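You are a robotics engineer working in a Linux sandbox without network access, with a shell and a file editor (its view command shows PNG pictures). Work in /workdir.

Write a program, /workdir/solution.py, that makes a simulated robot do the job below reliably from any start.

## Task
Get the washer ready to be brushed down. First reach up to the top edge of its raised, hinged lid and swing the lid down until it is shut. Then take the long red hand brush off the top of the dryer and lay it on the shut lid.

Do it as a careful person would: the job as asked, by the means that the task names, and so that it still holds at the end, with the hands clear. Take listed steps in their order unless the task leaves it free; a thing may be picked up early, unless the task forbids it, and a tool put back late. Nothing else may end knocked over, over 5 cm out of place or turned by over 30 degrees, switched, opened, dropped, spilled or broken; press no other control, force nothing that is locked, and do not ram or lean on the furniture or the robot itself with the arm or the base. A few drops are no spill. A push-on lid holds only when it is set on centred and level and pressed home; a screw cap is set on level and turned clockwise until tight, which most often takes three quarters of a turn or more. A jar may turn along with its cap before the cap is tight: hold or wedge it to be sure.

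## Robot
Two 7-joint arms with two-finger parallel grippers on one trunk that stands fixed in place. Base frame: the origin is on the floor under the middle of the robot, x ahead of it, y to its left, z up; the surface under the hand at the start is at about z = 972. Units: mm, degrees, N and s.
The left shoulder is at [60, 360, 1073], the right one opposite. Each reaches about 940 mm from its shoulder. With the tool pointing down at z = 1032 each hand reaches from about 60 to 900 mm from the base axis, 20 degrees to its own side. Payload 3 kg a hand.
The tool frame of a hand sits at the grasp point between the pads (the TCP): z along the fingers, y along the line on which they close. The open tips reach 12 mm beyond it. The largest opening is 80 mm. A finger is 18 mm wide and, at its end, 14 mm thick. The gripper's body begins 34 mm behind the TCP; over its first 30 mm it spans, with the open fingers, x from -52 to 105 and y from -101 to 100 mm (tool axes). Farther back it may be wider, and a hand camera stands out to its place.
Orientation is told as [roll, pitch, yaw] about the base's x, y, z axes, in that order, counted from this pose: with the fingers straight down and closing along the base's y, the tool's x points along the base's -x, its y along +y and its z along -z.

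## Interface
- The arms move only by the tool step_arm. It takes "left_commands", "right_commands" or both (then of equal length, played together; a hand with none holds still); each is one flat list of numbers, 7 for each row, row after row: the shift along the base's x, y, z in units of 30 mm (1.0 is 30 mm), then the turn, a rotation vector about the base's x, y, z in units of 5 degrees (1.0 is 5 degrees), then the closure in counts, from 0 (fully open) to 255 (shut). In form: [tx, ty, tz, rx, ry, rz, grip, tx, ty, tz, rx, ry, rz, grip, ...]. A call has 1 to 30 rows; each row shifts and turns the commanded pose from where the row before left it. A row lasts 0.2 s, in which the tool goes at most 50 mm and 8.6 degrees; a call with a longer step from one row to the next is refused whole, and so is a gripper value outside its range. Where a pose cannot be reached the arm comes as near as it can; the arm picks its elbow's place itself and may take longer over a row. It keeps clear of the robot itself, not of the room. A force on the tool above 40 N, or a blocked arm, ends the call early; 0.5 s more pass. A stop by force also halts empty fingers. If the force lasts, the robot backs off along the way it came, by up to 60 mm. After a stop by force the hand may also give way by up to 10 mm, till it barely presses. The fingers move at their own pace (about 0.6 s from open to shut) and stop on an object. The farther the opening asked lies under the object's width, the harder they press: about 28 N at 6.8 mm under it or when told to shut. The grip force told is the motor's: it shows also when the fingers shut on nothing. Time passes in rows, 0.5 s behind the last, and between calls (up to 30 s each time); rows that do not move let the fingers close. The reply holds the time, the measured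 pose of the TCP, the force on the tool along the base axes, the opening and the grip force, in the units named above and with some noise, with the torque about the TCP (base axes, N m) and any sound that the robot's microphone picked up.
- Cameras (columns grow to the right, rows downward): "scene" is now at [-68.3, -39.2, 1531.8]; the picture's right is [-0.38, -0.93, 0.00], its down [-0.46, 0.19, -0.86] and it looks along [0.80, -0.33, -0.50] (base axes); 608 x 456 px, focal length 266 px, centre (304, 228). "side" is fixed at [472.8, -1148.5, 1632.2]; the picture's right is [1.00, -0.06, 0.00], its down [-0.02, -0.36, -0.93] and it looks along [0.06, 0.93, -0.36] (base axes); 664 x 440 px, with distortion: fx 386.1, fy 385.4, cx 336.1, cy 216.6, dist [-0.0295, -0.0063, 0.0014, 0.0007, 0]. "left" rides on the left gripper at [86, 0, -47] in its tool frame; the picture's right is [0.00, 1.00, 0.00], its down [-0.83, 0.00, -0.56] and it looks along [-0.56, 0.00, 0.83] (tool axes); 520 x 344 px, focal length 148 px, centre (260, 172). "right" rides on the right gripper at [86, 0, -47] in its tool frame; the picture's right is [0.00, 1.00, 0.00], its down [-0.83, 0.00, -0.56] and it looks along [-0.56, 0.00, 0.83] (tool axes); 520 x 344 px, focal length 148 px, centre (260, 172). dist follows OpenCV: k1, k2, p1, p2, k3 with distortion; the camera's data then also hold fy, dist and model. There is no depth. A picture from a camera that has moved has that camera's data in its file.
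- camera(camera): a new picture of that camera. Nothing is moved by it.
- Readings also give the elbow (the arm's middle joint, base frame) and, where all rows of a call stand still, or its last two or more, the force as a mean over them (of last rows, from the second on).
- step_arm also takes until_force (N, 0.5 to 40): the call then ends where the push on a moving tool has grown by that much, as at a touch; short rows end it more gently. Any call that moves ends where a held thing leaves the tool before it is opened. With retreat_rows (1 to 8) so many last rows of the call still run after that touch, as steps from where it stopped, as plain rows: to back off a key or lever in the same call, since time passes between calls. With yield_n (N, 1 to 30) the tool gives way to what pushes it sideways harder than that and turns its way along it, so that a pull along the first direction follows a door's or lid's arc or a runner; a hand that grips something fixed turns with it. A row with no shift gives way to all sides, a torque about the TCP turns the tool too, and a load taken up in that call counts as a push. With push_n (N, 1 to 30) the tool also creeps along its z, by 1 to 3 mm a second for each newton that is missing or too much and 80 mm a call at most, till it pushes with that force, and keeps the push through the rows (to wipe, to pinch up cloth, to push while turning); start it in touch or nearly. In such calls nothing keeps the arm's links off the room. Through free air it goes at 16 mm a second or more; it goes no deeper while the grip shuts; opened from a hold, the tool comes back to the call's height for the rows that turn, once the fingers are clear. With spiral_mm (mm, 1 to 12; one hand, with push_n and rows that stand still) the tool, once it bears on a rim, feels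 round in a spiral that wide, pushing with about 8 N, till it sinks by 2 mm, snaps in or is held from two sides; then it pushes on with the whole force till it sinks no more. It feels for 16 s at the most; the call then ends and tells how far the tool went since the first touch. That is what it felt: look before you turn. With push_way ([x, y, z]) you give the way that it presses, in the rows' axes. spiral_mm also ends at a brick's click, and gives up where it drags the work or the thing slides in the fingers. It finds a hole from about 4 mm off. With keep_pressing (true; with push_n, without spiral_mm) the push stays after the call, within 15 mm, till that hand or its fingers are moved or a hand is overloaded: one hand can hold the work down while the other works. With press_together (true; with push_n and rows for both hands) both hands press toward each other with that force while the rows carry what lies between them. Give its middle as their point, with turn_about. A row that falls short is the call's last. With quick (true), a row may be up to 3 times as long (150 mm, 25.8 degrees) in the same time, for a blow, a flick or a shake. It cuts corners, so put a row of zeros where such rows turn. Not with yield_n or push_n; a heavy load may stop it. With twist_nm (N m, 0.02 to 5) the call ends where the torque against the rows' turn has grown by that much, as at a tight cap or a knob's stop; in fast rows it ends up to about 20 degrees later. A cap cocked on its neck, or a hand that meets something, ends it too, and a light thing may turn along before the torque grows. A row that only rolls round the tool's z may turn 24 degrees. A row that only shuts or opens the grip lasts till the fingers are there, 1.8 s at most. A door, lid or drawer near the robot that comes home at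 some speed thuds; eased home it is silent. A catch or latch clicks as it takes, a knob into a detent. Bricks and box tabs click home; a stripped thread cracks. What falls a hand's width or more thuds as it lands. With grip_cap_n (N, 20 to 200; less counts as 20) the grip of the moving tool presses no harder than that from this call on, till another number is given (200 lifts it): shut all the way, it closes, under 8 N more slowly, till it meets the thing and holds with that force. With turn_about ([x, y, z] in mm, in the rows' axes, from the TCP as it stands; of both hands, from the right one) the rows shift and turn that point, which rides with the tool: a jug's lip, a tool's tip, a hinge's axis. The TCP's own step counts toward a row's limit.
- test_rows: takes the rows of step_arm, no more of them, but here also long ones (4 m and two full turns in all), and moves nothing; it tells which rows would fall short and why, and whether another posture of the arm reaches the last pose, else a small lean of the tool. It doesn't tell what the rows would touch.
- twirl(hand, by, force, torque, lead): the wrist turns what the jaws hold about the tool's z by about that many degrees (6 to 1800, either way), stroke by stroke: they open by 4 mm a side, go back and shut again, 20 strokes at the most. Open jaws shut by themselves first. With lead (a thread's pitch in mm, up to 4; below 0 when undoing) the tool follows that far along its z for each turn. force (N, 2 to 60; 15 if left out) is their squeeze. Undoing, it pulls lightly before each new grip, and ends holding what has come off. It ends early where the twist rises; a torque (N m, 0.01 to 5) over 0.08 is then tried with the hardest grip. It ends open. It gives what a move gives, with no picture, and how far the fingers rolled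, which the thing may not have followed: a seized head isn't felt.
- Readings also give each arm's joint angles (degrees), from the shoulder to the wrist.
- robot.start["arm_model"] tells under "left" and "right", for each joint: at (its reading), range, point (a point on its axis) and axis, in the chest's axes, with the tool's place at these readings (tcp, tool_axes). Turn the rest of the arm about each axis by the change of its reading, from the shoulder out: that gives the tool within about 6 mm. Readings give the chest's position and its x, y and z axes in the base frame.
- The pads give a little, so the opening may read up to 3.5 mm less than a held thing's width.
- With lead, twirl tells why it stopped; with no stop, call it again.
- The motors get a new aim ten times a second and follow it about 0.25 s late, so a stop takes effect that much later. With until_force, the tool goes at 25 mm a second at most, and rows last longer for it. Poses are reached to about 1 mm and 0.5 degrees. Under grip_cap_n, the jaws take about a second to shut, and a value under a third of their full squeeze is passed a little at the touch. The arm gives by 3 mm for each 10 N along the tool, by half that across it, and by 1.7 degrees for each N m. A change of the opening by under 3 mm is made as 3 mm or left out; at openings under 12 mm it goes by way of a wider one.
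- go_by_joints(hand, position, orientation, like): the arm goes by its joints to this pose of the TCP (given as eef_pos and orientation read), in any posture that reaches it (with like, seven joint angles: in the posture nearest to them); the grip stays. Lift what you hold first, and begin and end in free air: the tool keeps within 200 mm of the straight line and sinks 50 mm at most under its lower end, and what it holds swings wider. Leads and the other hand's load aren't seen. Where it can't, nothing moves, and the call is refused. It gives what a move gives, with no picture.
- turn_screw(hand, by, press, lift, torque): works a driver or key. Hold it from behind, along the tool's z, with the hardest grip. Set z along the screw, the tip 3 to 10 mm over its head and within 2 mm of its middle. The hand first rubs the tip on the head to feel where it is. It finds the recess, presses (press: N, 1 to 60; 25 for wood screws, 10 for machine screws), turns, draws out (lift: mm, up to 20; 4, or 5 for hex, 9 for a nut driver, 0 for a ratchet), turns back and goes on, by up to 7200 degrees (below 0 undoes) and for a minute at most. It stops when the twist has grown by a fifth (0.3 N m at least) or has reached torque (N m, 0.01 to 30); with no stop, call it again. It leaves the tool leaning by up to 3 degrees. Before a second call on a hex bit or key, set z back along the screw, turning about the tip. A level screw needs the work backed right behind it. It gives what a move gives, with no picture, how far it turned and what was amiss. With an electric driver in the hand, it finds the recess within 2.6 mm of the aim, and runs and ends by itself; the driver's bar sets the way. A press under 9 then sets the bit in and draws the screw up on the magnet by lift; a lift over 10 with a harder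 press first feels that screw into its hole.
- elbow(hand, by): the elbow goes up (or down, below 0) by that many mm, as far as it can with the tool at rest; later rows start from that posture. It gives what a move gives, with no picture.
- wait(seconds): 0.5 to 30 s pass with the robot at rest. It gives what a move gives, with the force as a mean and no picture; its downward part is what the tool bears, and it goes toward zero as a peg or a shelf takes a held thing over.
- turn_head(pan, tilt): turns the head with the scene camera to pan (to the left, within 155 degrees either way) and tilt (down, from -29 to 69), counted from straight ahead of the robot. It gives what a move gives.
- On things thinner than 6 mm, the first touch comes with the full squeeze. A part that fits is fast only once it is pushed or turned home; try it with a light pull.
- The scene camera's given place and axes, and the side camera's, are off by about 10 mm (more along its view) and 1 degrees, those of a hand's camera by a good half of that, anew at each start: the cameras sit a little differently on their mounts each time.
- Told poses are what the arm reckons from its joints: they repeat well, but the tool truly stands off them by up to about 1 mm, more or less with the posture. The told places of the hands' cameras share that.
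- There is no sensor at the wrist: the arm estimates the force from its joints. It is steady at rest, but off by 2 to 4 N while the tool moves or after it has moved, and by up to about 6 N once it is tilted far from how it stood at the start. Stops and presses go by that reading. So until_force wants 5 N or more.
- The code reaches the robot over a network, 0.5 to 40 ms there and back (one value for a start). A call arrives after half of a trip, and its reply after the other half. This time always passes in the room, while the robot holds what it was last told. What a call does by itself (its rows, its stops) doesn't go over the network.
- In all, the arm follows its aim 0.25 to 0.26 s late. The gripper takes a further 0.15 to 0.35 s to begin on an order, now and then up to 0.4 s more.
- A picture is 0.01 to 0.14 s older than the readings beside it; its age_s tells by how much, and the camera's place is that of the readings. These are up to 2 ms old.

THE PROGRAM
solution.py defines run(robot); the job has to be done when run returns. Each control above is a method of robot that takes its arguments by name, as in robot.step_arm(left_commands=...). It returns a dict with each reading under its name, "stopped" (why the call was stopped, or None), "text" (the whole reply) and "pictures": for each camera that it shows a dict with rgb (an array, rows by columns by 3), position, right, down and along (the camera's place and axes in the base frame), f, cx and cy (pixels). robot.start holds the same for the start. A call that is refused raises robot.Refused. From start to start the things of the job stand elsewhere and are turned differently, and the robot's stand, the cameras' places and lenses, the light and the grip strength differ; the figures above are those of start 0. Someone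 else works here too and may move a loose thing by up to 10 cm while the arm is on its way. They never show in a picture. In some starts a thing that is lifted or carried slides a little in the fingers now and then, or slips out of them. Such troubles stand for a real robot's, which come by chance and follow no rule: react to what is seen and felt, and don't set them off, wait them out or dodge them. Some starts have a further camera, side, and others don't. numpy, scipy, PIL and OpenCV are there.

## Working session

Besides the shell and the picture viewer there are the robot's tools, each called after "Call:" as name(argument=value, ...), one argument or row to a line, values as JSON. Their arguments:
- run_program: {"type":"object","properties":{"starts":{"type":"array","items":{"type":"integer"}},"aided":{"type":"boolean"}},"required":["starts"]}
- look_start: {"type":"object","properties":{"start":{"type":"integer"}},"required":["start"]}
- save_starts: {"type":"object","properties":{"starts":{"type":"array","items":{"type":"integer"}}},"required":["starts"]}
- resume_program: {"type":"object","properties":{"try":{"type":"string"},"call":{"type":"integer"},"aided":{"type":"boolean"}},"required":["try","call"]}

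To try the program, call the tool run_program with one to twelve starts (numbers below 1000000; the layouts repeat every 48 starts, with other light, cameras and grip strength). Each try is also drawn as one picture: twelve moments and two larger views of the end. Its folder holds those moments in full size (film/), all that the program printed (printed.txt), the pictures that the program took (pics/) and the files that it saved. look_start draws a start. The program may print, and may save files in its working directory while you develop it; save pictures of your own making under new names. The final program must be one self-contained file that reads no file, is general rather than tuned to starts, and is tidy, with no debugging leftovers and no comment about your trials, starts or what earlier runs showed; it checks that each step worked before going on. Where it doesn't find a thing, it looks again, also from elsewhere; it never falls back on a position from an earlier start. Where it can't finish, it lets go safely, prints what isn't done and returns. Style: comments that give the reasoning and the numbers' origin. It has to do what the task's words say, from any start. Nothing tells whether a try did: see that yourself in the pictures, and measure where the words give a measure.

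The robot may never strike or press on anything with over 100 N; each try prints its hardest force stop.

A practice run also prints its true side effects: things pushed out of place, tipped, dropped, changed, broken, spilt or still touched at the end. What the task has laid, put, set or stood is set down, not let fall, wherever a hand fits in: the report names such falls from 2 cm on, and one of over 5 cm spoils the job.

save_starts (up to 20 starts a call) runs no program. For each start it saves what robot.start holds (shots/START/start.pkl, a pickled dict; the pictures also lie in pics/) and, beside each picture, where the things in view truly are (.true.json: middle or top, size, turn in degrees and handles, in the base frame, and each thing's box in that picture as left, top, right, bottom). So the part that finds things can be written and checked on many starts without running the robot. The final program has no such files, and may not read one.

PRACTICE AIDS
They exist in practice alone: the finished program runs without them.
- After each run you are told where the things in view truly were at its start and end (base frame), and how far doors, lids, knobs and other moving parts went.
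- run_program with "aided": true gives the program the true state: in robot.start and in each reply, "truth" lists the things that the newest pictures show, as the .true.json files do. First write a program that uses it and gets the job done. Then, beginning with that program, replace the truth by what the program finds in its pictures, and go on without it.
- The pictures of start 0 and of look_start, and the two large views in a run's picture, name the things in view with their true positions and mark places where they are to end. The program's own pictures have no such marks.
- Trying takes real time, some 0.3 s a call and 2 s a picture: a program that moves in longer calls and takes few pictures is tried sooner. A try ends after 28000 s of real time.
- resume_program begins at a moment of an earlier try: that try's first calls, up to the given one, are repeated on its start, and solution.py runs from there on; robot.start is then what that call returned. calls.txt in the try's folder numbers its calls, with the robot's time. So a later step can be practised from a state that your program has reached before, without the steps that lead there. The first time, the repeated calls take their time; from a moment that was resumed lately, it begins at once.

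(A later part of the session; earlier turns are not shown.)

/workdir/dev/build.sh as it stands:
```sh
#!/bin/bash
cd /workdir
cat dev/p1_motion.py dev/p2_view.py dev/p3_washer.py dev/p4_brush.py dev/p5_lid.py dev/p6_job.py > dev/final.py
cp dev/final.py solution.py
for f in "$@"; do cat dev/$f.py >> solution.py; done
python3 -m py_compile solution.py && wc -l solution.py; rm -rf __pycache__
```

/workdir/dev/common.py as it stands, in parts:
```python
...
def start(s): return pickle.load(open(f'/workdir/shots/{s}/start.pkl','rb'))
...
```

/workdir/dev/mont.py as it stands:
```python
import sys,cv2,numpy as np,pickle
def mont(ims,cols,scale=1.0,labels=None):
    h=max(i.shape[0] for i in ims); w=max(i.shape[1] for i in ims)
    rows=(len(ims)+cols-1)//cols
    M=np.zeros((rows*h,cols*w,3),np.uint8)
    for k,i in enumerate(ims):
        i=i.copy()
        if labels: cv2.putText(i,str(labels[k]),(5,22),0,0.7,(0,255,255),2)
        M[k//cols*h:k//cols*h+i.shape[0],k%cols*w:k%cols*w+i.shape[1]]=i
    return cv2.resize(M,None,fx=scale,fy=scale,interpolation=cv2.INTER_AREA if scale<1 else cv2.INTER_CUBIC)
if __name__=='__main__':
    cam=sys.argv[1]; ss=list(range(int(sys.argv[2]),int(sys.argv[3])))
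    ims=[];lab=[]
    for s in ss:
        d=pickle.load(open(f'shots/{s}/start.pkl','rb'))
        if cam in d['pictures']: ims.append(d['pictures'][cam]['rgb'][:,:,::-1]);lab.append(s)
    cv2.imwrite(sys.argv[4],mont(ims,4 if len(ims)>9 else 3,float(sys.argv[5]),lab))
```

```bash
cd /workdir; cat dev/p5_lid.py dev/p6_job.py
```

```text
# ----------------------------------------------------------------------- shutting the lid

OPENING_SCORE = 0.4  # the opening scores 0.45 to 0.6, other dark patches 0.3 at most


def locate_washer(robot, left, right):
    """Find the washer roughly from afar, then measure it with the left hand over its opening."""
    first = [View(robot.start["pictures"]["scene"]), hand_view(left, robot.start["pictures"]["left"], True)]
    for view in itertools.chain(first, head_views(robot)):
        rough, score = search_opening(view)
        if score < OPENING_SCORE:
            continue
        go_to_lookout(right, rough, DRYER_LOOKOUT)  # the lid could graze that hand where it starts
        for place in ((-250, 60, 290), (-290, -20, 330)):  # from here the whole rim is in view
            left.swing_to(left.within_reach(rough.at(place), rough.axes @ DOWN), rough.axes @ DOWN)
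            above = hand_view(left, calibrate=True)
            washer, score = search_opening(above)
            if score >= OPENING_SCORE:
                washer, share = fit_opening(above, washer)
                if share > 0.6:
                    return washer
    raise GiveUp("the washer's opening was not found")


def measure_lid(arm, washer):
    """The angle of the raised lid, from in front of its top edge; None if it is not up."""
    attitude = washer.axes @ turn(Y, -60) @ DOWN
    for place in ((-170, 40, 380), (-230, -20, 390)):
        arm.swing_to(washer.at(place), attitude)
        angle, depth = find_lid_angle(hand_view(arm, calibrate=True), washer)
        if depth > 0.15:  # the bumpers are about 0.4 darker than the lid around them
            return angle
    return None


class LidHold:
    """Poses of an open hand that has the lid's lip between its fingers, one above the other.

    The upper finger hooks over the lip and draws the lid off its rest. From some 85 degrees
    on the lid tips forward by its own weight and lies on the lower finger, which eases it
    down. The slope is the angle of the fingers below the level.
    """

    DEPTH = 23.0  # mm of finger beyond the lip's edge: midway between the tip and the palm
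    CAGE = 52.0   # an opening that leaves the lid some 20 mm of play between the slanted fingers

    def __init__(self, washer, y, last_slope):
        self.washer, self.y, self.last_slope = washer, y, last_slope

    def pose(self, angle, slope, across, opening=OPEN):
        attitude = self.washer.axes @ turn(Y, slope - 90) @ turn(Z, -90) @ DOWN
        edge = self.washer.on_lid(angle, LIP_R, LIP_N, self.y)
        return edge + attitude @ [0, across, self.DEPTH - TIP], attitude, opening

    def hooked(self, angle, press):
        """The upper pad lies on the lip's edge, or that many mm into it."""
        return self.pose(angle, 30, -OPEN / 2 - press)

    def carried(self, angle, slope, opening=OPEN):
        """The lid lies on the lower finger: on its tip while the lid is the steeper of the two,
        else with the lip or, 14 mm behind that, its own edge. It is 6 mm thicker below the lip."""
        lean = np.radians(angle - slope)
        if lean > 0:
            below = (6 + self.DEPTH * np.sin(lean)) / np.cos(lean)
        else:
            below = max(0, 14 * np.sin(lean) + 6 * np.cos(lean))
        return self.pose(angle, slope, opening / 2 - below, opening)

    def approach(self, angle):
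        position, attitude, _ = self.hooked(angle, -18)
        return [(position - 150 * self.washer.axes[:, 0], attitude), (position, attitude)]

    def pull(self, angle):
        return [self.hooked(step, 3) for step in np.linspace(angle - 3, min(82, angle - 6), 3)]

    def tip_over(self):
        """The hand turns until its fingers lie along the lid. They narrow, and the upper pad
        leaves the lip only so far that its tip stays 15 mm inside the lip's arc: a lid that
        lags is then drawn along, and the finger cannot come down on its edge."""
        steps = ((79, 38, 0), (74, 48, 8), (67, 56, 26))  # lid angle, slope, gap over the lip
        return ([self.pose(angle, slope, gap - self.CAGE / 2, self.CAGE) for angle, slope, gap in steps]
                + [self.carried(60, 60, self.CAGE)])

    def lower(self):
        """Down to where the lid is 1 degree over its catch and the finger clear of the ledge."""
        return [self.carried(angle, self.last_slope) for angle in (50, 40, 30, 20, 12, 6, 3.2)]


def plan_hold(arm, washer, angle):
    """A place on the lip and a last slope with which the arm can follow the whole swing.

    The lid ends close to the shoulder, so a place to the side is easier on the elbow. Below
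    a slope of 55 degrees the gripper's body would come down on the washer's front.
    """
    places = sorted((85, -85), key=lambda y: abs(arm.shoulder[1] - 200 - washer.at([0, y, 0])[1]))
    for last_slope, y in itertools.product((57, 62, 68), places):
        hold = LidHold(washer, y, last_slope)
        way = hold.approach(angle) + hold.pull(angle) + hold.tip_over() + hold.lower()
        joints = arm.posture(*way[0])
        if joints is not None and arm.follows(way, joints):
            return hold
    raise GiveUp("the arm cannot follow the lid's swing")


def swing_lid(arm, washer, angle):
    """Take the lid by its top edge and ease it down. Returns whether it came along."""
    hold = plan_hold(arm, washer, angle)
    front, above = hold.approach(angle)
    forward = washer.axes[:, 0]
    arm.swing_to(*front)
    # The lip's height is known to some 3 mm, so the touch is expected within 12 mm.
    if arm.move(above, speed=100) or not arm.move(hold.hooked(angle, 12), until_force=8):
        arm.move(above, front, speed=100)
        return False
    arm.move(*hold.pull(angle), speed=35, rest=2)
    arm.move(*hold.tip_over(), speed=60, spin=15)

    # With the fingers along the lid, a pinch tells whether it lies between them: it is 16 mm thick.
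    arm.move(hold.carried(60, 60, 16), speed=25)
    arm.set_opening(0)
    held = 6 < arm.width < 25
    arm.set_opening(16)
    arm.move(hold.carried(60, 60), speed=25)
    if not held:
        arm.shift(-120 * forward + 40 * Z, speed=80)
        return False

    way = hold.lower()
    if arm.move(*way[:-2], speed=110) or arm.move(*way[-2:], speed=40):
        raise GiveUp(f"the lid was blocked on its way down: {arm.reply['stopped']}")
    arm.shift(-35 * forward, speed=25)  # the finger slides out and the lid sinks on its catch
    arm.shift(-10 * forward + 100 * Z)
    return True


def press_lid(arm, washer):
    """The lid waits on its catch, 13 mm up at the front. Press it home with the shut finger
    tips, then feel its height. Returns whether it is shut."""
    attitude = washer.axes @ turn(Z, -90) @ DOWN
    y = np.clip(washer.local(arm.position)[1], -85, 85)
    shut = washer.on_lid(0, LID_LENGTH - 30, LID_FACE, y) + TIP * Z
    arm.swing_to(shut + 130 * Z, attitude)
    arm.move((shut + 30 * Z, attitude, 0), rest=2)
    is_shut = False
    for force in (20, 32, 36):  # a catch takes up to about 25 N
        # The arm gives 3 mm for 10 N, which is what the aim below the lid allows for.
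        arm.move((shut - 0.3 * force * Z, attitude), speed=12, until_force=force)
        arm.move((shut + 24 * Z, attitude), speed=60)
        touched = arm.move((shut - 10 * Z, attitude), speed=12, until_force=6)
        is_shut = bool(touched) and abs(arm.position[2] - shut[2]) < 6.5
        if is_shut or not touched:
            break
    arm.move((shut + 30 * Z, attitude), (shut + 160 * Z, attitude, OPEN), rest=2)
    return is_shut


def opening_shows(arm, washer):
    """Whether the dark opening is still to be seen from above, that is, the lid is still up."""
    arm.swing_to(washer.at([-330, 60, 330]), washer.axes @ DOWN)
    return search_opening(hand_view(arm))[1] >= OPENING_SCORE


def shut_lid(arm, washer):
    for _ in range(4):
        angle = measure_lid(arm, washer)
        is_down = not opening_shows(arm, washer) if angle is None else swing_lid(arm, washer, angle)
        if is_down and press_lid(arm, washer):
            return
    raise GiveUp("the lid did not shut")


# ----------------------------------------------------------------------- moving the brush

# Places in washer axes for a hand that looks down on the dryer, between the machines or on the lid.
DRYER_LOOKOUT, GAP_LOOKOUT, LID_LOOKOUT = (-330, -640, 290), (-400, -330, 290), (-300, 0, 290)
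SEEN = 0.55     # overlap from which a fit counts: the brush gives 0.7 to 0.95 from a hand's camera
HOVER = 180.0   # height of the TCP over the tops for the close look
# The bristles travel this far over the dryer: 15 mm over the soap, 25 mm over the lid, and
# low enough for a slip to do no harm.
CARRY = 45.0
SQUEEZE = 8.0   # mm asked under a thing's width: the full grip, yet empty fingers shut no farther
# Corners of the fingers, the gripper's body and its camera, in tool axes.
HAND = np.vstack([corners((-9, 9), (-54, 54), [TIP]), corners((-22, 22), (-101, 101), (-34, -100)),
                  corners((-52, 105), (-45, 45), (-45, -100))])
# Grips for each rest, the best first: the TCP in the brush's own axes, the width there, and the
# leans toward the handle's end that keep the gripper's body off the brush. Standing, it is held
# by the head, near its balance point. Lying, the handle is easier to get round.
GRIPS = {0: [((x, 0, 51), 36, (0, 6, -6, 12, -12)) for x in (35, 55, 15, 80)],
         90: [((x, 0, 60), 22, (0, -6, 10, 20)) for x in (-42, -55, -34, -70)] + [((35, 0, 30), 61, (0, 6, -6))],
         180: [((x, 0, 49), 22, (12, 22)) for x in (-45, -58, -37, -70)] + [((-45, 0, 44), 22, [0])]}
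# The attitude is the hand's as it grips, the level one that in which the brush then hangs level.
Grasp = collections.namedtuple("Grasp", "position attitude level width opening")


def go_to_lookout(arm, washer, place):
    attitude = washer.axes @ DOWN
    arm.swing_to(arm.within_reach(washer.at(place), attitude), attitude)


def park(arm, washer):
    """Out of the other arm's way and clear of everything: the right hand high over the dryer,
    the left one high up beside its shoulder."""
    if arm.name == "right":
        go_to_lookout(arm, washer, DRYER_LOOKOUT)
    else:
        arm.swing_to(arm.shoulder + [280, 190, 300], DOWN)


def locate_brush(arm, washer, right):
    """Look from where the hand is, then from the other lookouts and from the head."""
    def views():
        yield hand_view(arm, calibrate=not arm.mounts)
        if arm is not right:
            go_to_lookout(arm, washer, LID_LOOKOUT)
            yield hand_view(arm)
            park(arm, washer)
        for place in (GAP_LOOKOUT, LID_LOOKOUT, DRYER_LOOKOUT):
            go_to_lookout(right, washer, place)
            yield hand_view(right, calibrate=True)
        yield from head_views(arm.robot)

    for view in views():
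        brush, score = search_brush(view, washer)
        if score > SEEN:
            return brush
    raise GiveUp("the brush was not found on the machines")


def clears_consoles(washer, position, attitude):
    """The consoles rise from 42 mm (washer) and 87 mm (dryer) behind the hinge and lean back
    by 0.48 mm a mm. Their dials stand out by 16 mm; 12 mm more are kept as a margin."""
    x, y, z = washer.local(position + HAND @ attitude.T).T
    return np.all(x < np.where(y > -365, 42, 87) + 0.48 * (z + HINGE_RISE) - 28)


def grasps(arm, washer, brush, tries):
    """The grips that the arm reaches, the best first. Each new try begins with another one.

    The hand stands upright if it can. Where the brush is far off or close to a console, the
    hand leans along the brush or rolls across it, back toward the shoulder.
    """
    grips = GRIPS[abs(brush.roll)]
    # The wrist has the most room at a yaw of about 75 degrees toward the other arm.
    easy = -75 * np.sign(arm.shoulder[1])
    yaws = sorted((brush.yaw, brush.yaw + 180), key=lambda yaw: abs((yaw - easy + 180) % 360 - 180))
    choices = [(5 * flip + 4 * ((rank - tries) % len(grips)) + abs(lean) / 2 + roll, yaw, own, width, lean, roll)
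               for flip, yaw in enumerate(yaws) for rank, (own, width, leans) in enumerate(grips)
               for lean in leans for roll in (0, 4, 8, 14, 22, 30)]
    along, across = brush.axes.T[:2]
    for _, yaw, own, width, lean, roll in sorted(choices):
        position, opening = brush.on_brush(np.array(own)), min(OPEN, 2 * width + 8)
        axis = along * np.sign((position - arm.shoulder) @ across)
        attitude = turn(axis, roll) @ turn(across, -lean) @ turn(Z, yaw) @ DOWN
        # The open finger tips, 14 mm thick, keep 4 mm over the surface; 9 mm higher they still grip.
        tips = position + corners((-9, 9), (-opening / 2 - 14, opening / 2 + 14), [TIP]) @ attitude.T
        lift = max(0, (washer.surface(tips) + 4 - tips[:, 2]).max())
        position = position + lift * Z
        if (lift < 9 and clears_consoles(washer, position, attitude)
                and arm.posture(position + CARRY * Z, attitude) is not None):
            # Rolled fingers tilt the brush by up to 4 degrees before friction locks it. That is
            # taken back, because on its bristles it topples from about 8 degrees.
            yield Grasp(position, attitude, turn(axis, -min(3.5, roll / 3)) @ attitude, width, opening)


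def plan_carry(arm, washer, brush, grasp):
    """Poses that take the held brush to above the lid's middle, or as near to it as the arm
    gets, or None. The last one is where the brush touches down."""
    position, attitude, level = grasp[:3]
    own = (position - brush.middle) @ brush.own_axes + BLOCK_MIDDLE
    middle = washer.at([-LID_LENGTH / 2, 0, LID_FACE])
    rest_height = Brush(washer, *middle[:2], brush.yaw, brush.roll).on_brush(own)[2]
    lifted = np.r_[position[:2], rest_height - washer.lid_top + washer.top + CARRY]
    # The brush first comes forward to where its handle, 180 mm long, swings clear of the consoles.
    clear = lifted - max(0, washer.local(lifted)[0] + 170) * washer.axes[:, 0]
    clear = arm.within_reach(clear, level)
    inward = unit((arm.shoulder - middle) * [1, 1, 0])
    options = []
    for swing, distance in itertools.product(range(-90, 91, 15), range(0, 400, 15)):
        laid = Brush(washer, *(middle + distance * inward)[:2], brush.yaw + swing, brush.roll)
        if washer.lid_margin(laid.at([[x, 0, 0] for x in BLOCK_X])).min() > 30:
            overhang = max(0, 30 - washer.lid_margin(laid.outline()).min())
            # Lengthwise to the gap between the machines, a brush that slipped could fall into it.
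            lengthwise = abs(laid.axes[:, 0] @ washer.axes[:, 1]) < 0.5 and washer.lid_margin(position) < 0
            options.append((distance + 0.3 * abs(swing) + 2 * overhang + 100 * lengthwise, laid))
    joints = arm.posture(position + CARRY * Z, attitude)
    for _, laid in sorted(options, key=lambda option: option[0]):
        down, turned = laid.on_brush(own), laid.own_axes @ brush.own_axes.T @ level
        over = np.r_[down[:2], lifted[2]]
        way = [(lifted, attitude), (clear, level), (clear, turned), (over, turned), (down, turned)]
        if arm.posture(over, turned) is not None and arm.follows(way, joints):
            return way
    return None


def plan_move(arm, washer, brush, tries):
    """The best of the first few grips from which there is a way to the lid: (grasp, way)."""
    for grasp in itertools.islice(grasps(arm, washer, brush, tries), 8):
        way = plan_carry(arm, washer, brush, grasp)
        if way is not None:
            return grasp, way
    return None, None


def has_moved(before, after, tolerance):
    """Whether the head has shifted across the fingers by over the tolerance, or the brush
    has shifted along them by twice that, turned or rolled over."""
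    along, across, _ = np.abs((after.at(BALANCE_X * X) - before.at(BALANCE_X * X)) @ before.axes)
    turned = abs((after.yaw - before.yaw + 180) % 360 - 180)
    return across > tolerance or along > 2 * tolerance or turned > tolerance or after.roll != before.roll


def holds(arm):
    return arm.width > arm.opening + 3


def let_go(arm, washer):
    """Open the fingers 15 mm clear of either side, go straight up out of the brush's way, and on
    to the hover height, where they open fully."""
    arm.set_opening(min(OPEN, arm.width + 30))
    position, attitude = arm.aim
    above = arm.within_reach(np.r_[position[:2], washer.top + HOVER], attitude)
    arm.move((position + np.clip(above[2] - position[2], 0, 35) * Z, attitude), (above, attitude, OPEN),
             speed=120, rest=3)


def pick_up(arm, washer, brush, tries):
    """Get the fingers round the brush and shut them. Someone may move it meanwhile, so it is
    looked at from above and again from just over it. Returns the way to the lid, or None with
    the hand open and raised."""
    rough, _ = plan_move(arm, washer, brush, tries)
    if rough is None:
        raise GiveUp("the brush lies out of reach")
    hover = np.r_[rough.position[:2], washer.top + HOVER]
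    arm.swing_to(arm.within_reach(hover, rough.attitude), rough.attitude)
    seen, score = search_brush(hand_view(arm), washer)
    if score < SEEN or has_moved(brush, seen, 20):
        return None
    brush = seen
    grasp, way = plan_move(arm, washer, brush, tries)
    if grasp is None or np.linalg.norm(turn_between(rough.attitude, grasp.attitude)) > 45:
        return None

    # At 45 mm up the tips are just over the brush; from there on, any touch ends the descent.
    position, attitude = grasp[:2]
    if not arm.move((position + CARRY * Z, attitude), speed=100):
        view = hand_view(arm)
        seen, score = fit_brush(view, brush_colours(view), washer, brush)
        if score > SEEN and not has_moved(brush, seen, 8):
            if grasp.opening < OPEN:
                arm.set_opening(grasp.opening)
            arm.move((position, attitude), until_force=10)
            if arm.position[2] < position[2] + 6:
                arm.set_opening(grasp.width - SQUEEZE)
                if holds(arm) and arm.width < grasp.width + 6:
                    return way
    let_go(arm, washer)
    return None


def set_down(arm, height):
    """Lower the hand until what it holds stands on something, at about this height of the TCP.
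    A touch that comes early is the end of a brush that hangs askew: a firmer push levels it."""
    position, attitude = arm.aim
    for force in (8, 14):
        touched = arm.move((np.r_[position[:2], height - 12], attitude), until_force=force)
        if not touched or not holds(arm) or arm.position[2] < height + 4:
            break
    return bool(touched) and holds(arm)


def carry(arm, washer, way):
    """Take the held brush along the way and set it down. Returns whether it stayed in the hand."""
    stopped = arm.move(way[0], speed=80) or not holds(arm) or arm.move(*way[1:-1], speed=120, spin=35)
    if stopped:
        arm.move(rest=3)  # fingers that have lost the brush need this long to show it
    lowest = way[-1][0][2] - (washer.lid_top - washer.top) * bool(stopped)
    laid = holds(arm) and set_down(arm, lowest) and not stopped
    let_go(arm, washer)
    return laid


def lay_brush(left, right, washer):
    """Pick, carry, set down and look, until the brush is seen to lie well on the lid. One that
    slipped onto the lid is picked up and laid anew. The left hand takes over where the lid's
    middle is too far off for the right one."""
    middle = washer.at([-LID_LENGTH / 2, 0, LID_FACE])
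    arm, laid, tries = right, False, 0
    for _ in range(20):
        brush = locate_brush(arm, washer, right)
        done = laid and washer.lid_margin(brush.outline()).min() > 20
        if done and (arm is left or np.linalg.norm(brush.foot - middle) < 120):
            return
        nearer = left if washer.local(brush.foot)[1] > -LID_HALF_WIDTH and brush.foot[1] > 0 else right
        if done and plan_move(nearer, washer, brush, 0)[0] is None:
            return
        if nearer is not arm:
            park(arm, washer)
            arm = nearer
        way = pick_up(arm, washer, brush, tries // 2)
        tries = tries + 1 if way is None else 0
        if way is not None:
            laid = carry(arm, washer, way)
    raise GiveUp("the brush did not come to lie on the lid")


def clear_hands(arms, washer):
    """Let go of whatever is held, once it is supported, and take both hands away."""
    for arm in arms:
        try:
            if holds(arm):
                set_down(arm, washer.top + 18)
            if arm.opening < OPEN or arm.position[2] < washer.top + HOVER - 10:
                let_go(arm, washer)
            park(arm, washer)
        except (GiveUp, arm.robot.Refused) as trouble:
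            print(f"The {arm.name} hand could not be taken away: {trouble}")


def run(robot):
    left, right = Arm(robot, "left"), Arm(robot, "right")
    washer, undone = None, "the lid is not shut and the brush is not on it"
    try:
        washer = locate_washer(robot, left, right)
        shut_lid(left, washer)
        undone = "the lid is shut, but the brush is not laid on it"
        park(left, washer)
        lay_brush(left, right, washer)
        print("Done: the lid is shut and the brush lies on it.")
    except (GiveUp, robot.Refused) as trouble:
        print(f"Not done: {undone} ({trouble}).")
    if washer is not None:
        clear_hands((left, right), washer)
```

```bash
cd /workdir; cat dev/dbg.py; echo ------; cat dev/y.py; echo ------; cat dev/rep.py; ls runs | tail -30
```

```text
# ---- development only
import time as _t
_LOG=open('log.txt','w') if __name__!='offline' else None
np.set_printoptions(precision=1,suppress=True,linewidth=220)
def _show(v):
    if isinstance(v,Washer): return f"W({v.hinge},{v.yaw:.2f})"
    if isinstance(v,Brush): return f"B({v.foot},{v.yaw:.1f},{v.roll})"
    if isinstance(v,LidHold): return f"Hold({v.y},{v.last_slope})"
    if isinstance(v,np.ndarray) and v.shape==(3,3): return str(Rotation.from_matrix(v@DOWN).as_euler('xyz',degrees=True).round())
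    if isinstance(v,(tuple,list)): return '('+', '.join(_show(x) for x in v)+')'
    if isinstance(v,(float,np.floating)): return f"{v:.2f}"
    return str(v)
def _wrap(name):
    f=globals()[name]
    def g(*a,**k):
        t=_t.process_time();r=f(*a,**k)
        if not(name=='fit_brush' and _DEPTH[0]): print(f"{name} -> {_show(r)} [{_t.process_time()-t:.1f}s]",file=_LOG,flush=True)
        return r
    globals()[name]=g
_DEPTH=[0]
_sb=search_brush
def search_brush(*a):
    _DEPTH[0]=1
    try: return _sb(*a)
    finally: _DEPTH[0]=0
for _n in 'search_opening fit_opening find_lid_angle find_mount plan_hold swing_lid press_lid search_brush fit_brush plan_move set_down carry'.split(): _wrap(_n)
def _wrapm(name):
    f=getattr(Arm,name)
    def g(self,*a,**k):
        r=f(self,*a,**k);L=self.reply
        ex=[l for l in L['text'].split('\n') if l.startswith('heard')]
        print(f"  {L['clock']} {self.name} {name} {self.position} err{self.position-self.aim[0]} F{L[self.name+'_contact_force']} w{self.width} q{self.joints.round().astype(int)} {(L['stopped'] or '')[:110]} {ex or ''}",file=_LOG,flush=True)
        return r
    setattr(Arm,name,g)
_wrapm('move');_wrapm('swing_to')
------

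def run(robot):
    left, right = Arm(robot, "left"), Arm(robot, "right")
    washer = locate_washer(robot, left, right);shut_lid(left, washer);park(left, washer)
    rng=np.random.default_rng(int(abs(washer.hinge.sum())*100))
    def tr(tag):
        r=robot.camera(camera='right')
        b=[t for t in r.get('truth',[]) if t['name']=='hand brush']
        print('TRUTH',tag,[(washer.local(np.array(t['centre'])).round()+[0,0,12],t['yaw'],t['tilt']) for t in b],file=_LOG,flush=True)
    for k in range(4):
        try:
            way=None
            for t in range(4):
                go_to_lookout(right,washer,GAP_LOOKOUT);b=locate_brush(right,washer,right);way=pick_up(right,washer,b,t)
                if way: break
            A=way[2][1];own=(way[-1][0]-washer.at([-201,0,0]))
            off=way[0][0]-b.foot
            yaw=rng.choice([-90,90])+rng.uniform(-50,50)
            sw=(yaw-b.yaw+90)%180-90
            A=turn(Z,sw)@way[1][1];p=washer.at([-250,rng.uniform(-370,-240),0])+turn(Z,sw)@off;p[2]=way[0][0][2]
            right.move(way[0],way[1],(p,A),speed=120)
            A=turn(turn(Z,b.yaw+sw)@X,rng.choice([0,14,-14,22,-22]))@A
            right.move((p,A));let_go(right,washer);tr('dropped')
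            lay_brush(left,right,washer);tr('laid');park(left,washer)
        except Exception as e: print('FAILED',k,repr(e));print('TRUTH FAILED',repr(e),file=_LOG);clear_hands((left,right),washer)
------
import sys,glob,re,os
# compact report of the logs of one run
for d in sorted(glob.glob(f'/workdir/runs/{sys.argv[1]}_*'),key=lambda d:int(d.split('start')[-1])):
    L=open(d+'/log.txt').read().split('\n');o=[];worst=0;lid=True
    for l in L:
        m=re.match(r'(\w+) -> (.*) \[[\d.]+s\]$',l)
        e=re.search(r'err\[([^\]]*)\]',l)
        if e and lid: worst=max(worst,sum(float(x)**2 for x in e.group(1).split())**.5)
        if m:
            n,v=m.groups();v=re.sub(r'\s+',' ',v)
            if n=='find_lid_angle':o.append('ang'+v)
            elif n=='swing_lid':o.append(f'swing:{v[0]} err{worst:.0f}');lid=False
            elif n in('press_lid','carry'):o.append(n+':'+v[0])
            elif n in('search_brush','fit_brush'):
                k=re.findall(r'-?\d+\.?\d*',v)
                o.append(n[0].upper()+(f"{float(k[0]):.0f},{float(k[1]):.0f},{float(k[3]):.0f}{'' if k[4]=='0' else 'r'+k[4]}:{k[5][1:]}" if len(k)>5 else '-'))
        elif l.startswith('TRUTH'): o.append('\n  '+re.sub(r'array|\s+',' ',l[6:]))
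        elif 'heard' in l: o.append('<'+l.split()[0]+' '+l[l.index('heard'):][7:-2]+'>')
        if 'stopped' in l and 'as was asked' not in l: o.append('!!'+l.split()[0]+l[l.index('hand):'):][6:40])
    print(os.path.basename(d)[4:],*o)
012_start6
012_start7
012_start8
013_start0
014_start0
015_start0
016_start10
016_start11
016_start5
016_start7
016_start8
016_start9
017_start0
017_start7
017_start8
018_start8
019_start12
019_start13
019_start14
019_start15
019_start16
019_start17
019_start18
019_start19
019_start20
019_start8
020_start0
020_start1
020_start17
020_start3
```

```bash
cd /workdir; ls runs/020_start17; tail -60 runs/020_start17/log.txt | cut -c1-260
```

```text
calls.txt
film
film.png
log.txt
pics
printed.txt
solution.py
  166.7 right move [ 551.5 -188.5 1151.4] err[ 0.7  0.9 -0.2] F[0.1, 1.0, -1.5] w79.9 q[ 22   5  -8  99  12  95 -59]  
TRUTH dropped [(array([-315., -234.,   50.]), 71.0, 177)]
search_brush -> (B([ 522.1 -135.   971.6],70.5,180), 0.83) [1.1s]
plan_move -> (([ 506.8 -178.3 1012.6], [  0. -12.  71.], [  0. -12.  71.], 22, 52), (([ 506.8 -178.3 1039.1], [  0. -12.  71.]), ([ 506.8 -178.3 1039.1], [  0. -12.  71.]), ([ 506.8 -178.3 1039.1], [ -0. -11.  71.]), ([ 621.9   59.4 1039.1], [ -0. -11.  71.]),
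  169.5 right swing_to [ 506.4 -178.3 1151.1] err[-0.4 -0.  -0.5] F[-0.3, 1.6, 0.3] w79.9 q[ 20 -18  -1 129  10  62 -55]  
search_brush -> (B([ 522.5 -134.8  971.6],70.8,180), 0.88) [1.7s]
plan_move -> (([ 507.4 -178.2 1012.6], [  0. -12.  71.], [  0. -12.  71.], 22, 52), (([ 507.4 -178.2 1039.1], [  0. -12.  71.]), ([ 507.4 -178.2 1039.1], [  0. -12.  71.]), ([ 507.4 -178.2 1039.1], [  0. -11.  71.]), ([ 622.1   59.3 1039.1], [  0. -11.  71.]),
  172.8 right move [ 507.5 -178.2 1057.3] err[ 0.1 -0.  -0.3] F[0.9, 0.6, 0.5] w79.9 q[ 21 -14  -1 138  12  49 -59]  
fit_brush -> (B([ 523.9 -133.3  971.6],70.9,180), 0.85) [0.1s]
  174.7 right move [ 507.5 -178.2 1057.5] err[ 0.1 -0.  -0.1] F[0.8, 0.6, 0.1] w52.0 q[ 21 -14  -1 138  12  49 -59]  
  177.1 right move [ 507.5 -178.2 1012.9] err[ 0.1 -0.   0.3] F[0.0, 1.3, -1.0] w52.0 q[ 21 -10  -1 141  14  42 -61]  
  178.9 right move [ 507.5 -178.2 1012.8] err[ 0.1 -0.   0.2] F[-1.0, 1.0, -0.2] w21.8 q[ 21 -10  -1 141  14  42 -61]  
  179.8 right move [ 507.4 -177.9 1039. ] err[-0.   0.3 -0.1] F[0.0, 0.8, -1.9] w21.8 q[ 21 -12  -1 139  12  46 -59]  
  183.0 right move [ 621.5   60.1 1038.9] err[-0.6  0.8 -0.2] F[0.8, 0.8, -3.2] w21.8 q[ 30  24   7  94   5  53 -38]  
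  184.9 right move [ 621.6   59.9 1013.9] err[0. 0. 0.] F[-0.5, 0.8, -1.2] w21.8 q[ 29  25   7  96   6  49 -39] stopped in row 2 (right hand): the force on the tool changed by as much as was asked; the commanded pose now l 
set_down -> True [0.0s]
  186.3 right move [ 621.8   60.1 1013.6] err[ 0.2  0.2 -0.3] F[-0.1, 0.2, -0.3] w51.7 q[ 30  25   7  96   5  50 -38]  
  188.8 right move [ 621.8   59.9 1151.5] err[ 0.2  0.  -0.1] F[0.1, 0.6, -1.7] w79.9 q[ 29  21   7  82   4  68 -36]  
carry -> True [0.0s]
search_brush -> (B([635.9 105.3 971.6],71.0,180), 0.90) [1.6s]
TRUTH laid [(array([-200.,    4.,   50.]), 71.0, 177)]
  191.2 left swing_to [ 339.8  550.3 1373.1] err[-0.1  0.2  0. ] F[-0.2, -0.2, 0.3] w79.9 q[-32 -31  -1 104   0 107 -34]  
  193.3 right swing_to [ 440.5 -229.1 1274. ] err[-0.4 -0.2  0.4] F[0.0, 1.6, -0.1] w79.9 q[ 19 -27   0 116   0  91  18]  
search_brush -> (B([636.7 111.8 971.6],69.9,180), 0.84) [0.6s]
plan_move -> (([ 620.9   68.6 1014.1], [ -0. -12.  70.], [ -0. -12.  70.], 22, 52), (([ 620.9   68.6 1039.1], [ -0. -12.  70.]), ([ 620.9   68.6 1039.1], [ -0. -12.  70.]), ([ 620.9   68.6 1039.1], [  0. -12.  70.]), ([ 621.4   59.5 1039.1], [  0. -12.  70.]),
  196.8 right swing_to [ 621.3   68.6 1152.1] err[ 0.4 -0.   0.5] F[-0.6, 1.6, -0.7] w79.9 q[ 36  21   0  81   7  69 -36]  
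search_brush -> (B([634.6 102.4 971.6],71.1,180), 0.92) [1.6s]
plan_move -> (([ 619.7   58.8 1014.1], [  0. -12.  71.], [  0. -12.  71.], 22, 52), (([ 619.7   58.8 1039.1], [  0. -12.  71.]), ([ 619.7   58.8 1039.1], [  0. -12.  71.]), ([ 619.7   58.8 1039.1], [  0. -12.  71.]), ([ 622.3   59.2 1039.1], [  0. -12.  71.]),
  200.2 right move [ 619.9   58.3 1059.7] err[ 0.2 -0.5  0.6] F[0.3, 1.4, 0.8] w79.9 q[ 34  22   1  93   8  56 -40]  
fit_brush -> (B([637.1 106.1 971.6],71.0,180), 0.87) [0.1s]
  201.6 right move [ 619.8   58.3 1059.7] err[ 0.1 -0.5  0.6] F[0.3, 1.3, 0.9] w52.0 q[ 34  22   1  93   8  56 -40]  
  204.1 right move [ 619.7   58.6 1015. ] err[-0.  -0.2  0.9] F[-1.0, 1.4, 0.5] w52.0 q[ 34  24   1  96   8  50 -40]  
  206.2 right move [ 619.5   58.7 1014.8] err[-0.2 -0.1  0.7] F[-1.8, 1.4, 2.1] w21.8 q[ 34  24   2  96   8  50 -40]  
  208.5 right move [ 621.   -71.5 1039.6] err[0. 0. 0.] F[0.3, 2.8, -0.6] w13.6 q[ 22  14   3 107  13  56 -76] stopped in row 9 (right hand): the held thing left the tool; the commanded pose is now the measured one 
  211.2 right move [ 624.1 -252.7 1038.2] err[ 0.5  0.5 -0.9] F[-0.9, 1.7, 1.1] w13.6 q[   8    1   -2  126   31   43 -142]  
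  213.2 right move [ 624.1 -252.7 1038.2] err[ 0.5  0.5 -0.9] F[-0.9, 1.9, 1.2] w43.5 q[   8    1   -2  126   31   43 -142]  
  215.6 right move [ 623.9 -252.7 1151.3] err[ 0.3  0.5 -0.3] F[0.0, 0.7, 0.0] w79.6 q[   8   -5   -2  117   25   57 -134]  
TRUTH dropped [(array([-213.,  -63.,   50.]), 82.0, 177)]
search_brush -> (B([629.2  35.  971.6],82.3,180), 0.70) [0.8s]
  219.8 right swing_to [ 513.2 -538.5 1273.9] err[-0.2 -0.2  0.3] F[-0.3, 1.3, -1.7] w79.6 q[-18 -12  -3 102   0  90 -22]  
plan_move -> (([ 623.   -10.6 1014.1], [  0.  12. -98.], [  0.  12. -98.], 22, 52), (([ 623.   -10.6 1039.1], [  0.  12. -98.]), ([ 623.   -10.6 1039.1], [  0.  12. -98.]), ([ 623.   -10.6 1039.1], [  0.  12. -98.]), ([ 631.    57.1 1039.1], [  0.  12. -98.]),
  222.6 left swing_to [ 623.2  -11.3 1151.6] err[ 0.2 -0.7 -0. ] F[-0.5, -0.5, 2.8] w79.9 q[ 36  27   0  69 -11  90 -61]  
search_brush -> (B([628.   45.9 971.6],82.1,180), 0.75) [0.8s]
plan_move -> (([ 621.7    0.4 1014.1], [  0.  12. -98.], [  0.  12. -98.], 22, 52), (([ 621.7    0.4 1039.1], [  0.  12. -98.]), ([ 621.7    0.4 1039.1], [  0.  12. -98.]), ([ 621.7    0.4 1039.1], [  0.  12. -98.]), ([ 630.8   57.2 1039.1], [  0.  12. -98.]),
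  225.1 left move [ 621.2    0.9 1059.3] err[-0.5  0.5  0.2] F[-1.2, -1.6, 0.5] w79.9 q[ 35  25   1  85 -11  76 -59]  
fit_brush -> (B([630.8  47.5 971.6],80.4,180), 0.69) [0.2s]
  226.6 left move [ 621.4    1.  1059.3] err[-0.3  0.6  0.2] F[-1.6, -0.8, 0.5] w52.0 q[ 35  25   1  84 -11  76 -59]  
  228.9 left move [ 621.4    0.1 1013.9] err[-0.3 -0.3 -0.2] F[-0.9, -1.2, 1.7] w52.0 q[ 34  27   1  88 -12  71 -58]  
  231.0 left move [ 621.4    0.1 1014. ] err[-0.3 -0.3 -0.1] F[-1.1, -1.1, 1.4] w21.8 q[ 34  27   1  88 -12  71 -58]  
  231.9 left move [ 621.4    0.6 1039.3] err[-0.3  0.2  0.2] F[-1.6, -0.8, -1.9] w21.8 q[ 34  26   1  87 -11  74 -58]  
  234.2 left move [ 630.8   57.2 1039.9] err[-0.   0.   0.8] F[-1.1, -1.0, 1.3] w20.7 q[ 31  21   0  94 -12  70 -62]  
  235.2 left move [ 630.7   57.3 1039.9] err[0. 0. 0.] F[-1.0, 0.0, -0.2] w20.7 q[ 31  21   0  94 -12  70 -62] stopped in row 1 (left hand): the force on the tool changed by as much as was asked; the commanded pose now li 
  236.4 left move [ 631.    57.4 1039.7] err[0. 0. 0.] F[-0.3, -0.7, 1.0] w20.7 q[ 31  21   0  94 -12  70 -62] stopped in row 1 (left hand): the force on the tool changed by as much as was asked; the commanded pose now li 
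set_down -> True [0.0s]
  237.7 left move [ 631.    57.4 1039.7] err[0. 0. 0.] F[-0.5, -0.9, 0.7] w51.0 q[ 31  21   0  94 -12  70 -62]  
  240.1 left move [ 630.1   57.1 1150.9] err[-0.9 -0.3 -0.7] F[-1.1, 0.9, 0.3] w79.9 q[ 30  19   1  81 -11  85 -65]  
carry -> True [0.0s]
search_brush -> (B([632.1  64.2 971.6],80.8,180), 0.65) [0.8s]
TRUTH laid [(array([-206.,  -27.,   50.]), 81.0, 177)]
  243.6 left swing_to [ 339.7  550.2 1373.1] err[-0.2  0.1  0. ] F[-0.6, 0.6, 2.1] w79.9 q[-32 -31  -1 103  -1 108 -34]  
```

```bash
cd /workdir; tail -22 runs/020_start17/calls.txt | cut -c1-220; cat runs/020_start17/printed.txt | tail -20; cat dev/x.py
```

```text
125 211.2 s step_arm
126 213.2 s step_arm
127 215.6 s step_arm
128 215.6 s camera
129 215.7 s camera
130 219.8 s go_by_joints
131 222.6 s go_by_joints
132 222.6 s camera
133 225.1 s step_arm
134 225.1 s camera
135 226.6 s step_arm
136 228.9 s step_arm
137 231.0 s step_arm
138 231.9 s step_arm
139 234.2 s step_arm
140 235.2 s step_arm
141 236.4 s step_arm
142 237.7 s step_arm
143 240.1 s step_arm
144 240.1 s camera
145 240.9 s camera
146 243.6 s go_by_joints

def run(robot):
    L,R=Arm(robot,'left'),Arm(robot,'right')
    robot.turn_head(pan=5,tilt=25)
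    W=locate_washer(robot,L,R);angle=measure_lid(L,W);hold=plan_hold(L,W,angle)
    def tr(tag):
        r=robot.camera(camera='scene')
        b=[t for t in r.get('truth',[]) if t['name']=='washer lid']
        c=np.array(b[0]['centre'])-b[0]['pivot']
        print(tag,round(np.degrees(np.arctan2(c[2],-c[0])),1),(L.position-L.aim[0]).round(),L.reply['left_contact_force'],end=' | ')
    front,above=hold.approach(angle)
    L.swing_to(*front);L.move(above,speed=100);L.move(hold.hooked(angle,12),until_force=8);tr('touch')
    for p in hold.pull(angle): L.move(p,speed=35);tr('pull')
    robot.wait(seconds=1);tr('wait')
    for p in hold.tip_over(): L.move(p,speed=60,spin=15);tr('tip')
    for p in hold.lower(): L.move(p,speed=110)
    tr('down')
```

```bash
cd /workdir; cat > dev/x.py <<'E'

def run(robot):
    print({k:v for k,v in robot.start.items() if k.startswith('left')})
    def tr(tag,cam='scene'):
        r=robot.camera(camera=cam)
        print(tag,[(t['centre'],t['yaw'],t['tilt']) for t in r.get('truth',[]) if t['name']=='hand brush'])
    robot.turn_head(pan=5,tilt=35)
    tr('start');tr('start','left');tr('start','right')
    g=round(255*(1-14/80))
    for k in range(6):
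        r=robot.step_arm(left_commands=[0,0,-4/30,0,0,0,g]+[0,0,0,0,0,0,g]*2)
        print(r['left_eef_pos'],r['left_contact_force'],r['left_moment'],r['left_grip_width'],r['left_gripper_force'],r['stopped'])
        tr(k)
E
dev/build.sh x
```

```text
988 solution.py
```

Call:
resume_program(
  try="020_start17",
  call=139,
  aided=true,
)

```text
start 17: the program ran to its end; ended at 243 s after 16 calls; force stops 0; side effects: hand brush is still touched; hand brush/tuft0 is still touched; hand brush was let fall 2 cm into its place; picture: runs/021_start17/film.png
truly, at the start (base frame, mm): washer lid middle [846.0, 99.0, 1189.0], turned to 92.0 degrees (shut 0.0, open 104.0); hand brush middle [620.0, -338.0, 1011.0], turned 2.0 degrees; laundry soap bar middle [600.0, -542.0, 987.0], turned -90.0 degrees; washer load size dial middle [908.0, 345.0, 1058.0], turned to 60.0 degrees (shut 0.0, open 120.0)
truly, at the end (base frame, mm): washer lid middle [633.0, 99.0, 985.0], turned to -0.0 degrees (shut 0.0, open 104.0); hand brush middle [632.0, 76.0, 1022.0], turned 81.0 degrees; washer cycle dial middle [908.0, 105.0, 1058.0], turned to 0.0 degrees (shut 0.0, open 250.0); laundry soap bar middle [600.0, -542.0, 987.0], turned -90.0 degrees; washer temperature dial middle [908.0, 240.0, 1058.0], turned to 0.0 degrees (shut 0.0, open 120.0); washer start button middle [912.0, -140.0, 1056.0], slid to -0.0 (shut 0.0, open 5.0); washer load size dial middle [908.0, 345.0, 1058.0], turned to 60.0 degrees (shut 0.0, open 120.0)
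truly, parts that move: washer lid turns from 0 (shut) to 104 (open) degrees: 92 at the start, -0 to 92 on the way, -0 at the end; washer load size dial turns from 0 (shut) to 120 (open) degrees: 60 at the start, 60 to 60 on the way, 60 at the end; dryer heat dial turns from 0 (shut) to 120 (open) degrees: 0 at the start, 0 to 0 on the way, 0 at the end; dryer wrinkle care dial turns from 0 (shut) to 60 (open) degrees: 0 at the start, 0 to 0 on the way, 0 at the end; dryer timer dial turns from 0 (shut) to 180 (open) degrees: -0 at the start, -0 to -0 on the way, -0 at the end; washer start button slides from 0 (shut) to 5 (open) mm: -0 at the start, -0 to -0 on the way, -0 at the end; washer cycle dial turns from 0 (shut) to 250 (open) degrees: 0 at the start, 0 to 0 on the way, 0 at the end; washer temperature dial turns from 0 (shut) to 120 (open) degrees: 0 at the start, 0 to 0 on the way, 0 at the end
{'left_eef_pos': [630.7, 57.4, 1039.4], 'left_orientation': [0.0, 11.9, -97.8], 'left_contact_force': [-1.1, -1.0, 1.3], 'left_moment': [0.16, -0.08, -0.17], 'left_grip_width': 20.7, 'left_gripper_force': 30.0, 'left_joint angles': [30.8, 21.3, 0.1, 93.7, -11.7, 70.1, -62.5], 'left_elbow': [224.1, 262.0, 1338.1], "left joints allow a turn about the tool's z of": [150.0, -190.0]}
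start [([632.0, 76.0, 1022.0], 81.0, 177)]
start [([632.0, 76.0, 1022.0], 81.0, 177)]
start [([632.0, 76.0, 1022.0], 81.0, 177)]
[630.6, 57.4, 1039.4] [-2.7, 0.4, 8.4] [0.2, -0.04, -0.16] 20.7 29.7 None
0 [([632.0, 76.0, 1022.0], 81.0, 177)]
[630.6, 57.4, 1039.4] [-4.3, 1.5, 15.2] [0.25, -0.01, -0.17] 20.7 30.1 None
1 [([632.0, 76.0, 1022.0], 81.0, 177)]
[630.8, 57.3, 1039.3] [-4.9, 2.4, 21.8] [0.3, 0.02, -0.13] 20.7 30.1 None
2 [([632.0, 76.0, 1022.0], 81.0, 177)]
[631.0, 56.9, 1036.1] [-6.1, 3.0, 22.6] [0.19, 0.15, 0.05] 20.4 28.7 None
3 [([632.0, 76.0, 1022.0], 81.0, 177)]
[630.5, 56.5, 1031.3] [-7.0, 3.7, 22.2] [0.07, 0.14, 0.17] 19.7 26.2 None
4 [([632.0, 76.0, 1022.0], 81.0, 177)]
[630.1, 56.2, 1030.2] [-7.6, 3.6, 26.2] [0.14, 0.37, 0.1] 19.4 25.4 None
5 [([632.0, 76.0, 1022.0], 81.0, 177)]
```

```bash
cd /workdir; for d in runs/01[69]_* runs/020_*; do echo -n "$d: "; grep -hE "^(search_opening|fit_opening|find_lid_angle)" $d/log.txt | sed -E 's/.*, ([0-9.-]+)\) \[.*/\1/' | tr '\n' ' '; echo; done; ls shots | tr '\n' ' '; ls dev
```

```text
runs/016_start10: 0.57 0.54 0.94 0.39 
runs/016_start11: 0.54 0.51 0.91 0.42 
runs/016_start5: 0.58 0.58 0.95 0.48 
runs/016_start7: 0.54 0.52 0.98 0.39 
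runs/016_start8: 0.57 0.58 0.93 0.35 -0.01 -0.02 0.15 
runs/016_start9: 0.53 0.59 0.98 0.34 
runs/019_start12: 0.53 0.58 0.93 0.32 
runs/019_start13: 0.53 0.58 0.90 0.34 
runs/019_start14: 0.58 0.57 0.94 0.34 
runs/019_start15: 0.54 0.56 0.97 0.36 
runs/019_start16: 0.56 0.59 0.97 0.47 
runs/019_start17: 0.56 0.58 0.96 0.39 
runs/019_start18: 0.57 0.43 0.96 -0.06 0.16 
runs/019_start19: 0.55 0.59 0.93 0.27 
runs/019_start20: 0.55 0.53 0.95 0.36 
runs/019_start8: 0.57 0.57 0.92 0.32 
runs/020_start0: 0.58 0.58 0.94 0.50 
runs/020_start1: 0.52 0.57 0.95 0.40 
runs/020_start17: 0.56 0.58 0.96 0.43 
runs/020_start3: 0.57 0.60 0.91 0.47 
0 1 10 11 12 13 14 15 16 17 18 19 2 20 21 22 23 24 25 26 27 28 29 3 30 31 4 5 6 7 8 9 build.sh
bviews.pkl
common.py
dbg.py
final.py
kin.py
m1.png
m2.png
mont.py
mp.py
p1_motion.py
p2_view.py
p3_washer.py
p4_brush.py
p4_old.py
p5_lid.py
p6_job.py
p6_old.py
rect.py
rep.py
summ.py
t1.py
t10.py
t11.py
t12.py
t2.py
t3.py
t4.py
t5.py
t6.py
t7.py
t8.py
t9.py
t_ba.py
t_pad.py
x.py
xbase.py
y.py
```

```bash
cd /workdir; cat dev/common.py; ls runs/019_start18/pics; cat dev/mp.py; head -20 runs/019_start18/log.txt | cut -c1-200
```

```text
import pickle,json,glob,sys,time
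sys.path.insert(0,'/workdir/dev')
from mont import mont
def truth(s):
    T={}
    for f in glob.glob(f'/workdir/shots/{s}/pics/*.true.json'):
        for t in json.load(open(f))['things']: T[t['name']]=t
    return T
def start(s): return pickle.load(open(f'/workdir/shots/{s}/start.pkl','rb'))
def code(*parts):
    g={}
    exec(compile(''.join(open(f'/workdir/dev/{p}.py').read() for p in parts),'sol','exec'),g)
    return g
def loadpic(f):
    import cv2
    c=json.load(open(f[:-4]+'.json'));c['rgb']=cv2.imread(f)[:,:,::-1];return c
000_left.json
000_left.png
000_right.json
000_right.png
000_scene.json
000_scene.png
000_side.json
000_side.png
004_left.json
004_left.png
006_left.json
006_left.png
008_left.json
008_left.png
036_right.json
036_right.png
038_right.json
038_right.png
041_right.json
041_right.png
053_right.json
053_right.png
057_left.json
057_left.png
import sys,glob,cv2
sys.path.insert(0,'/workdir/dev')
from mont import mont
# usage: mp.py run cols scale patterns...
run=glob.glob(f'/workdir/runs/{sys.argv[1]}*')[0]
fs=[]
for p in sys.argv[4:]: fs+=sorted(glob.glob(f'{run}/pics/*{p}*.png'))
if len(sys.argv)==4: fs=[f for f in sorted(glob.glob(f'{run}/pics/*.png')) if '/000_' not in f]
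cv2.imwrite('/workdir/dev/m1.png',mont([cv2.imread(f) for f in fs],int(sys.argv[2]),float(sys.argv[3]),[f.split('/')[-1][:-4] for f in fs]))
find_mount -> ([-1.2  0.8  7.7  0.   0.   0. ], 0.54) [0.3s]
search_opening -> (W([858.6 423.2 984. ],0.00), 0.57) [0.5s]
  2.9 right swing_to [ 529.6 -217.9 1274.1] err[ 1.  -1.1  0.1] F[-0.1, -1.9, -1.0] w79.9 q[ 17 -12   0 102   0  90  17]  
  5.0 left swing_to [ 608.8  483.5 1273.6] err[ 0.1  0.3 -0.4] F[0.8, 0.8, 2.0] w79.9 q[ -6   2  -7  86   0  92 -13]  
find_mount -> ([-1.2  0.8  7.7  0.   0.   0. ], 0.62) [0.2s]
search_opening -> (W([848.6 398.2 984. ],0.00), 0.43) [0.5s]
fit_opening -> (W([836.7 405.4 984.8],0.95), 0.96) [0.0s]
  8.3 left swing_to [ 666.5  442.3 1364.9] err[ 0.4 -0.3  0.1] F[3.6, -0.1, -4.4] w79.9 q[ -2 -15  -5 118  15  18 -18]  
find_mount -> ([-1.2  1.2  7.7  0.   0.   0. ], 0.61) [0.2s]
find_lid_angle -> (94.00, -0.06) [0.1s]
  9.7 left swing_to [ 607.2  381.5 1374.8] err[ 0.1 -0.1 -0. ] F[2.7, 0.1, -2.4] w79.9 q[ -2 -27   0 127   3  19  -4]  
find_mount -> ([-1.2  1.2  7.7  0.   0.   0. ], 0.62) [0.2s]
find_lid_angle -> (92.20, 0.16) [0.1s]
plan_hold -> Hold(-85,57) [0.0s]
  12.5 left swing_to [ 700.6  317.9 1375.9] err[-0.1 -0.2 -0.1] F[2.8, 0.7, -2.0] w79.9 q[  5 -10  -1 111 -12  19 -76]  
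  14.6 left move [ 849.7  320.2 1377.1] err[-0.9 -0.4  1.1] F[2.7, 0.2, -2.9] w79.9 q[  4  19  -1  75  -7  27 -82]  
  16.3 left move [ 841.   320.6 1362.9] err[0. 0. 0.] F[2.1, -0.3, -2.9] w79.9 q[  4  16  -1  80  -8  23 -81] stopped in row 1 (left hand): the force on the tool changed by as much as was asked; the c
  19.6 left move [ 766.9  319.5 1353.6] err[ 0.6  0.3 -0.2] F[2.6, 1.0, -0.4] w79.9 q[  5   2  -2 101 -10  18 -78]  
  22.9 left move [ 651.4  317.7 1343.5] err[ 0.1  0.4 -1.1] F[0.1, -0.6, -2.1] w52.8 q[  6  -9  -1 100  -3  60 -84]  
  24.2 left move [ 635.2  317.3 1334.9] err[-0.5  0.3 -0.7] F[-1.1, 0.8, -2.7] w16.6 q[  6 -12  -1 104  -4  59 -83]  
```

```bash
cd /workdir; python3 dev/mp.py 019_start18 2 1.2 004_left 006_left 008_left 057_left
```

```text
(no output)
```

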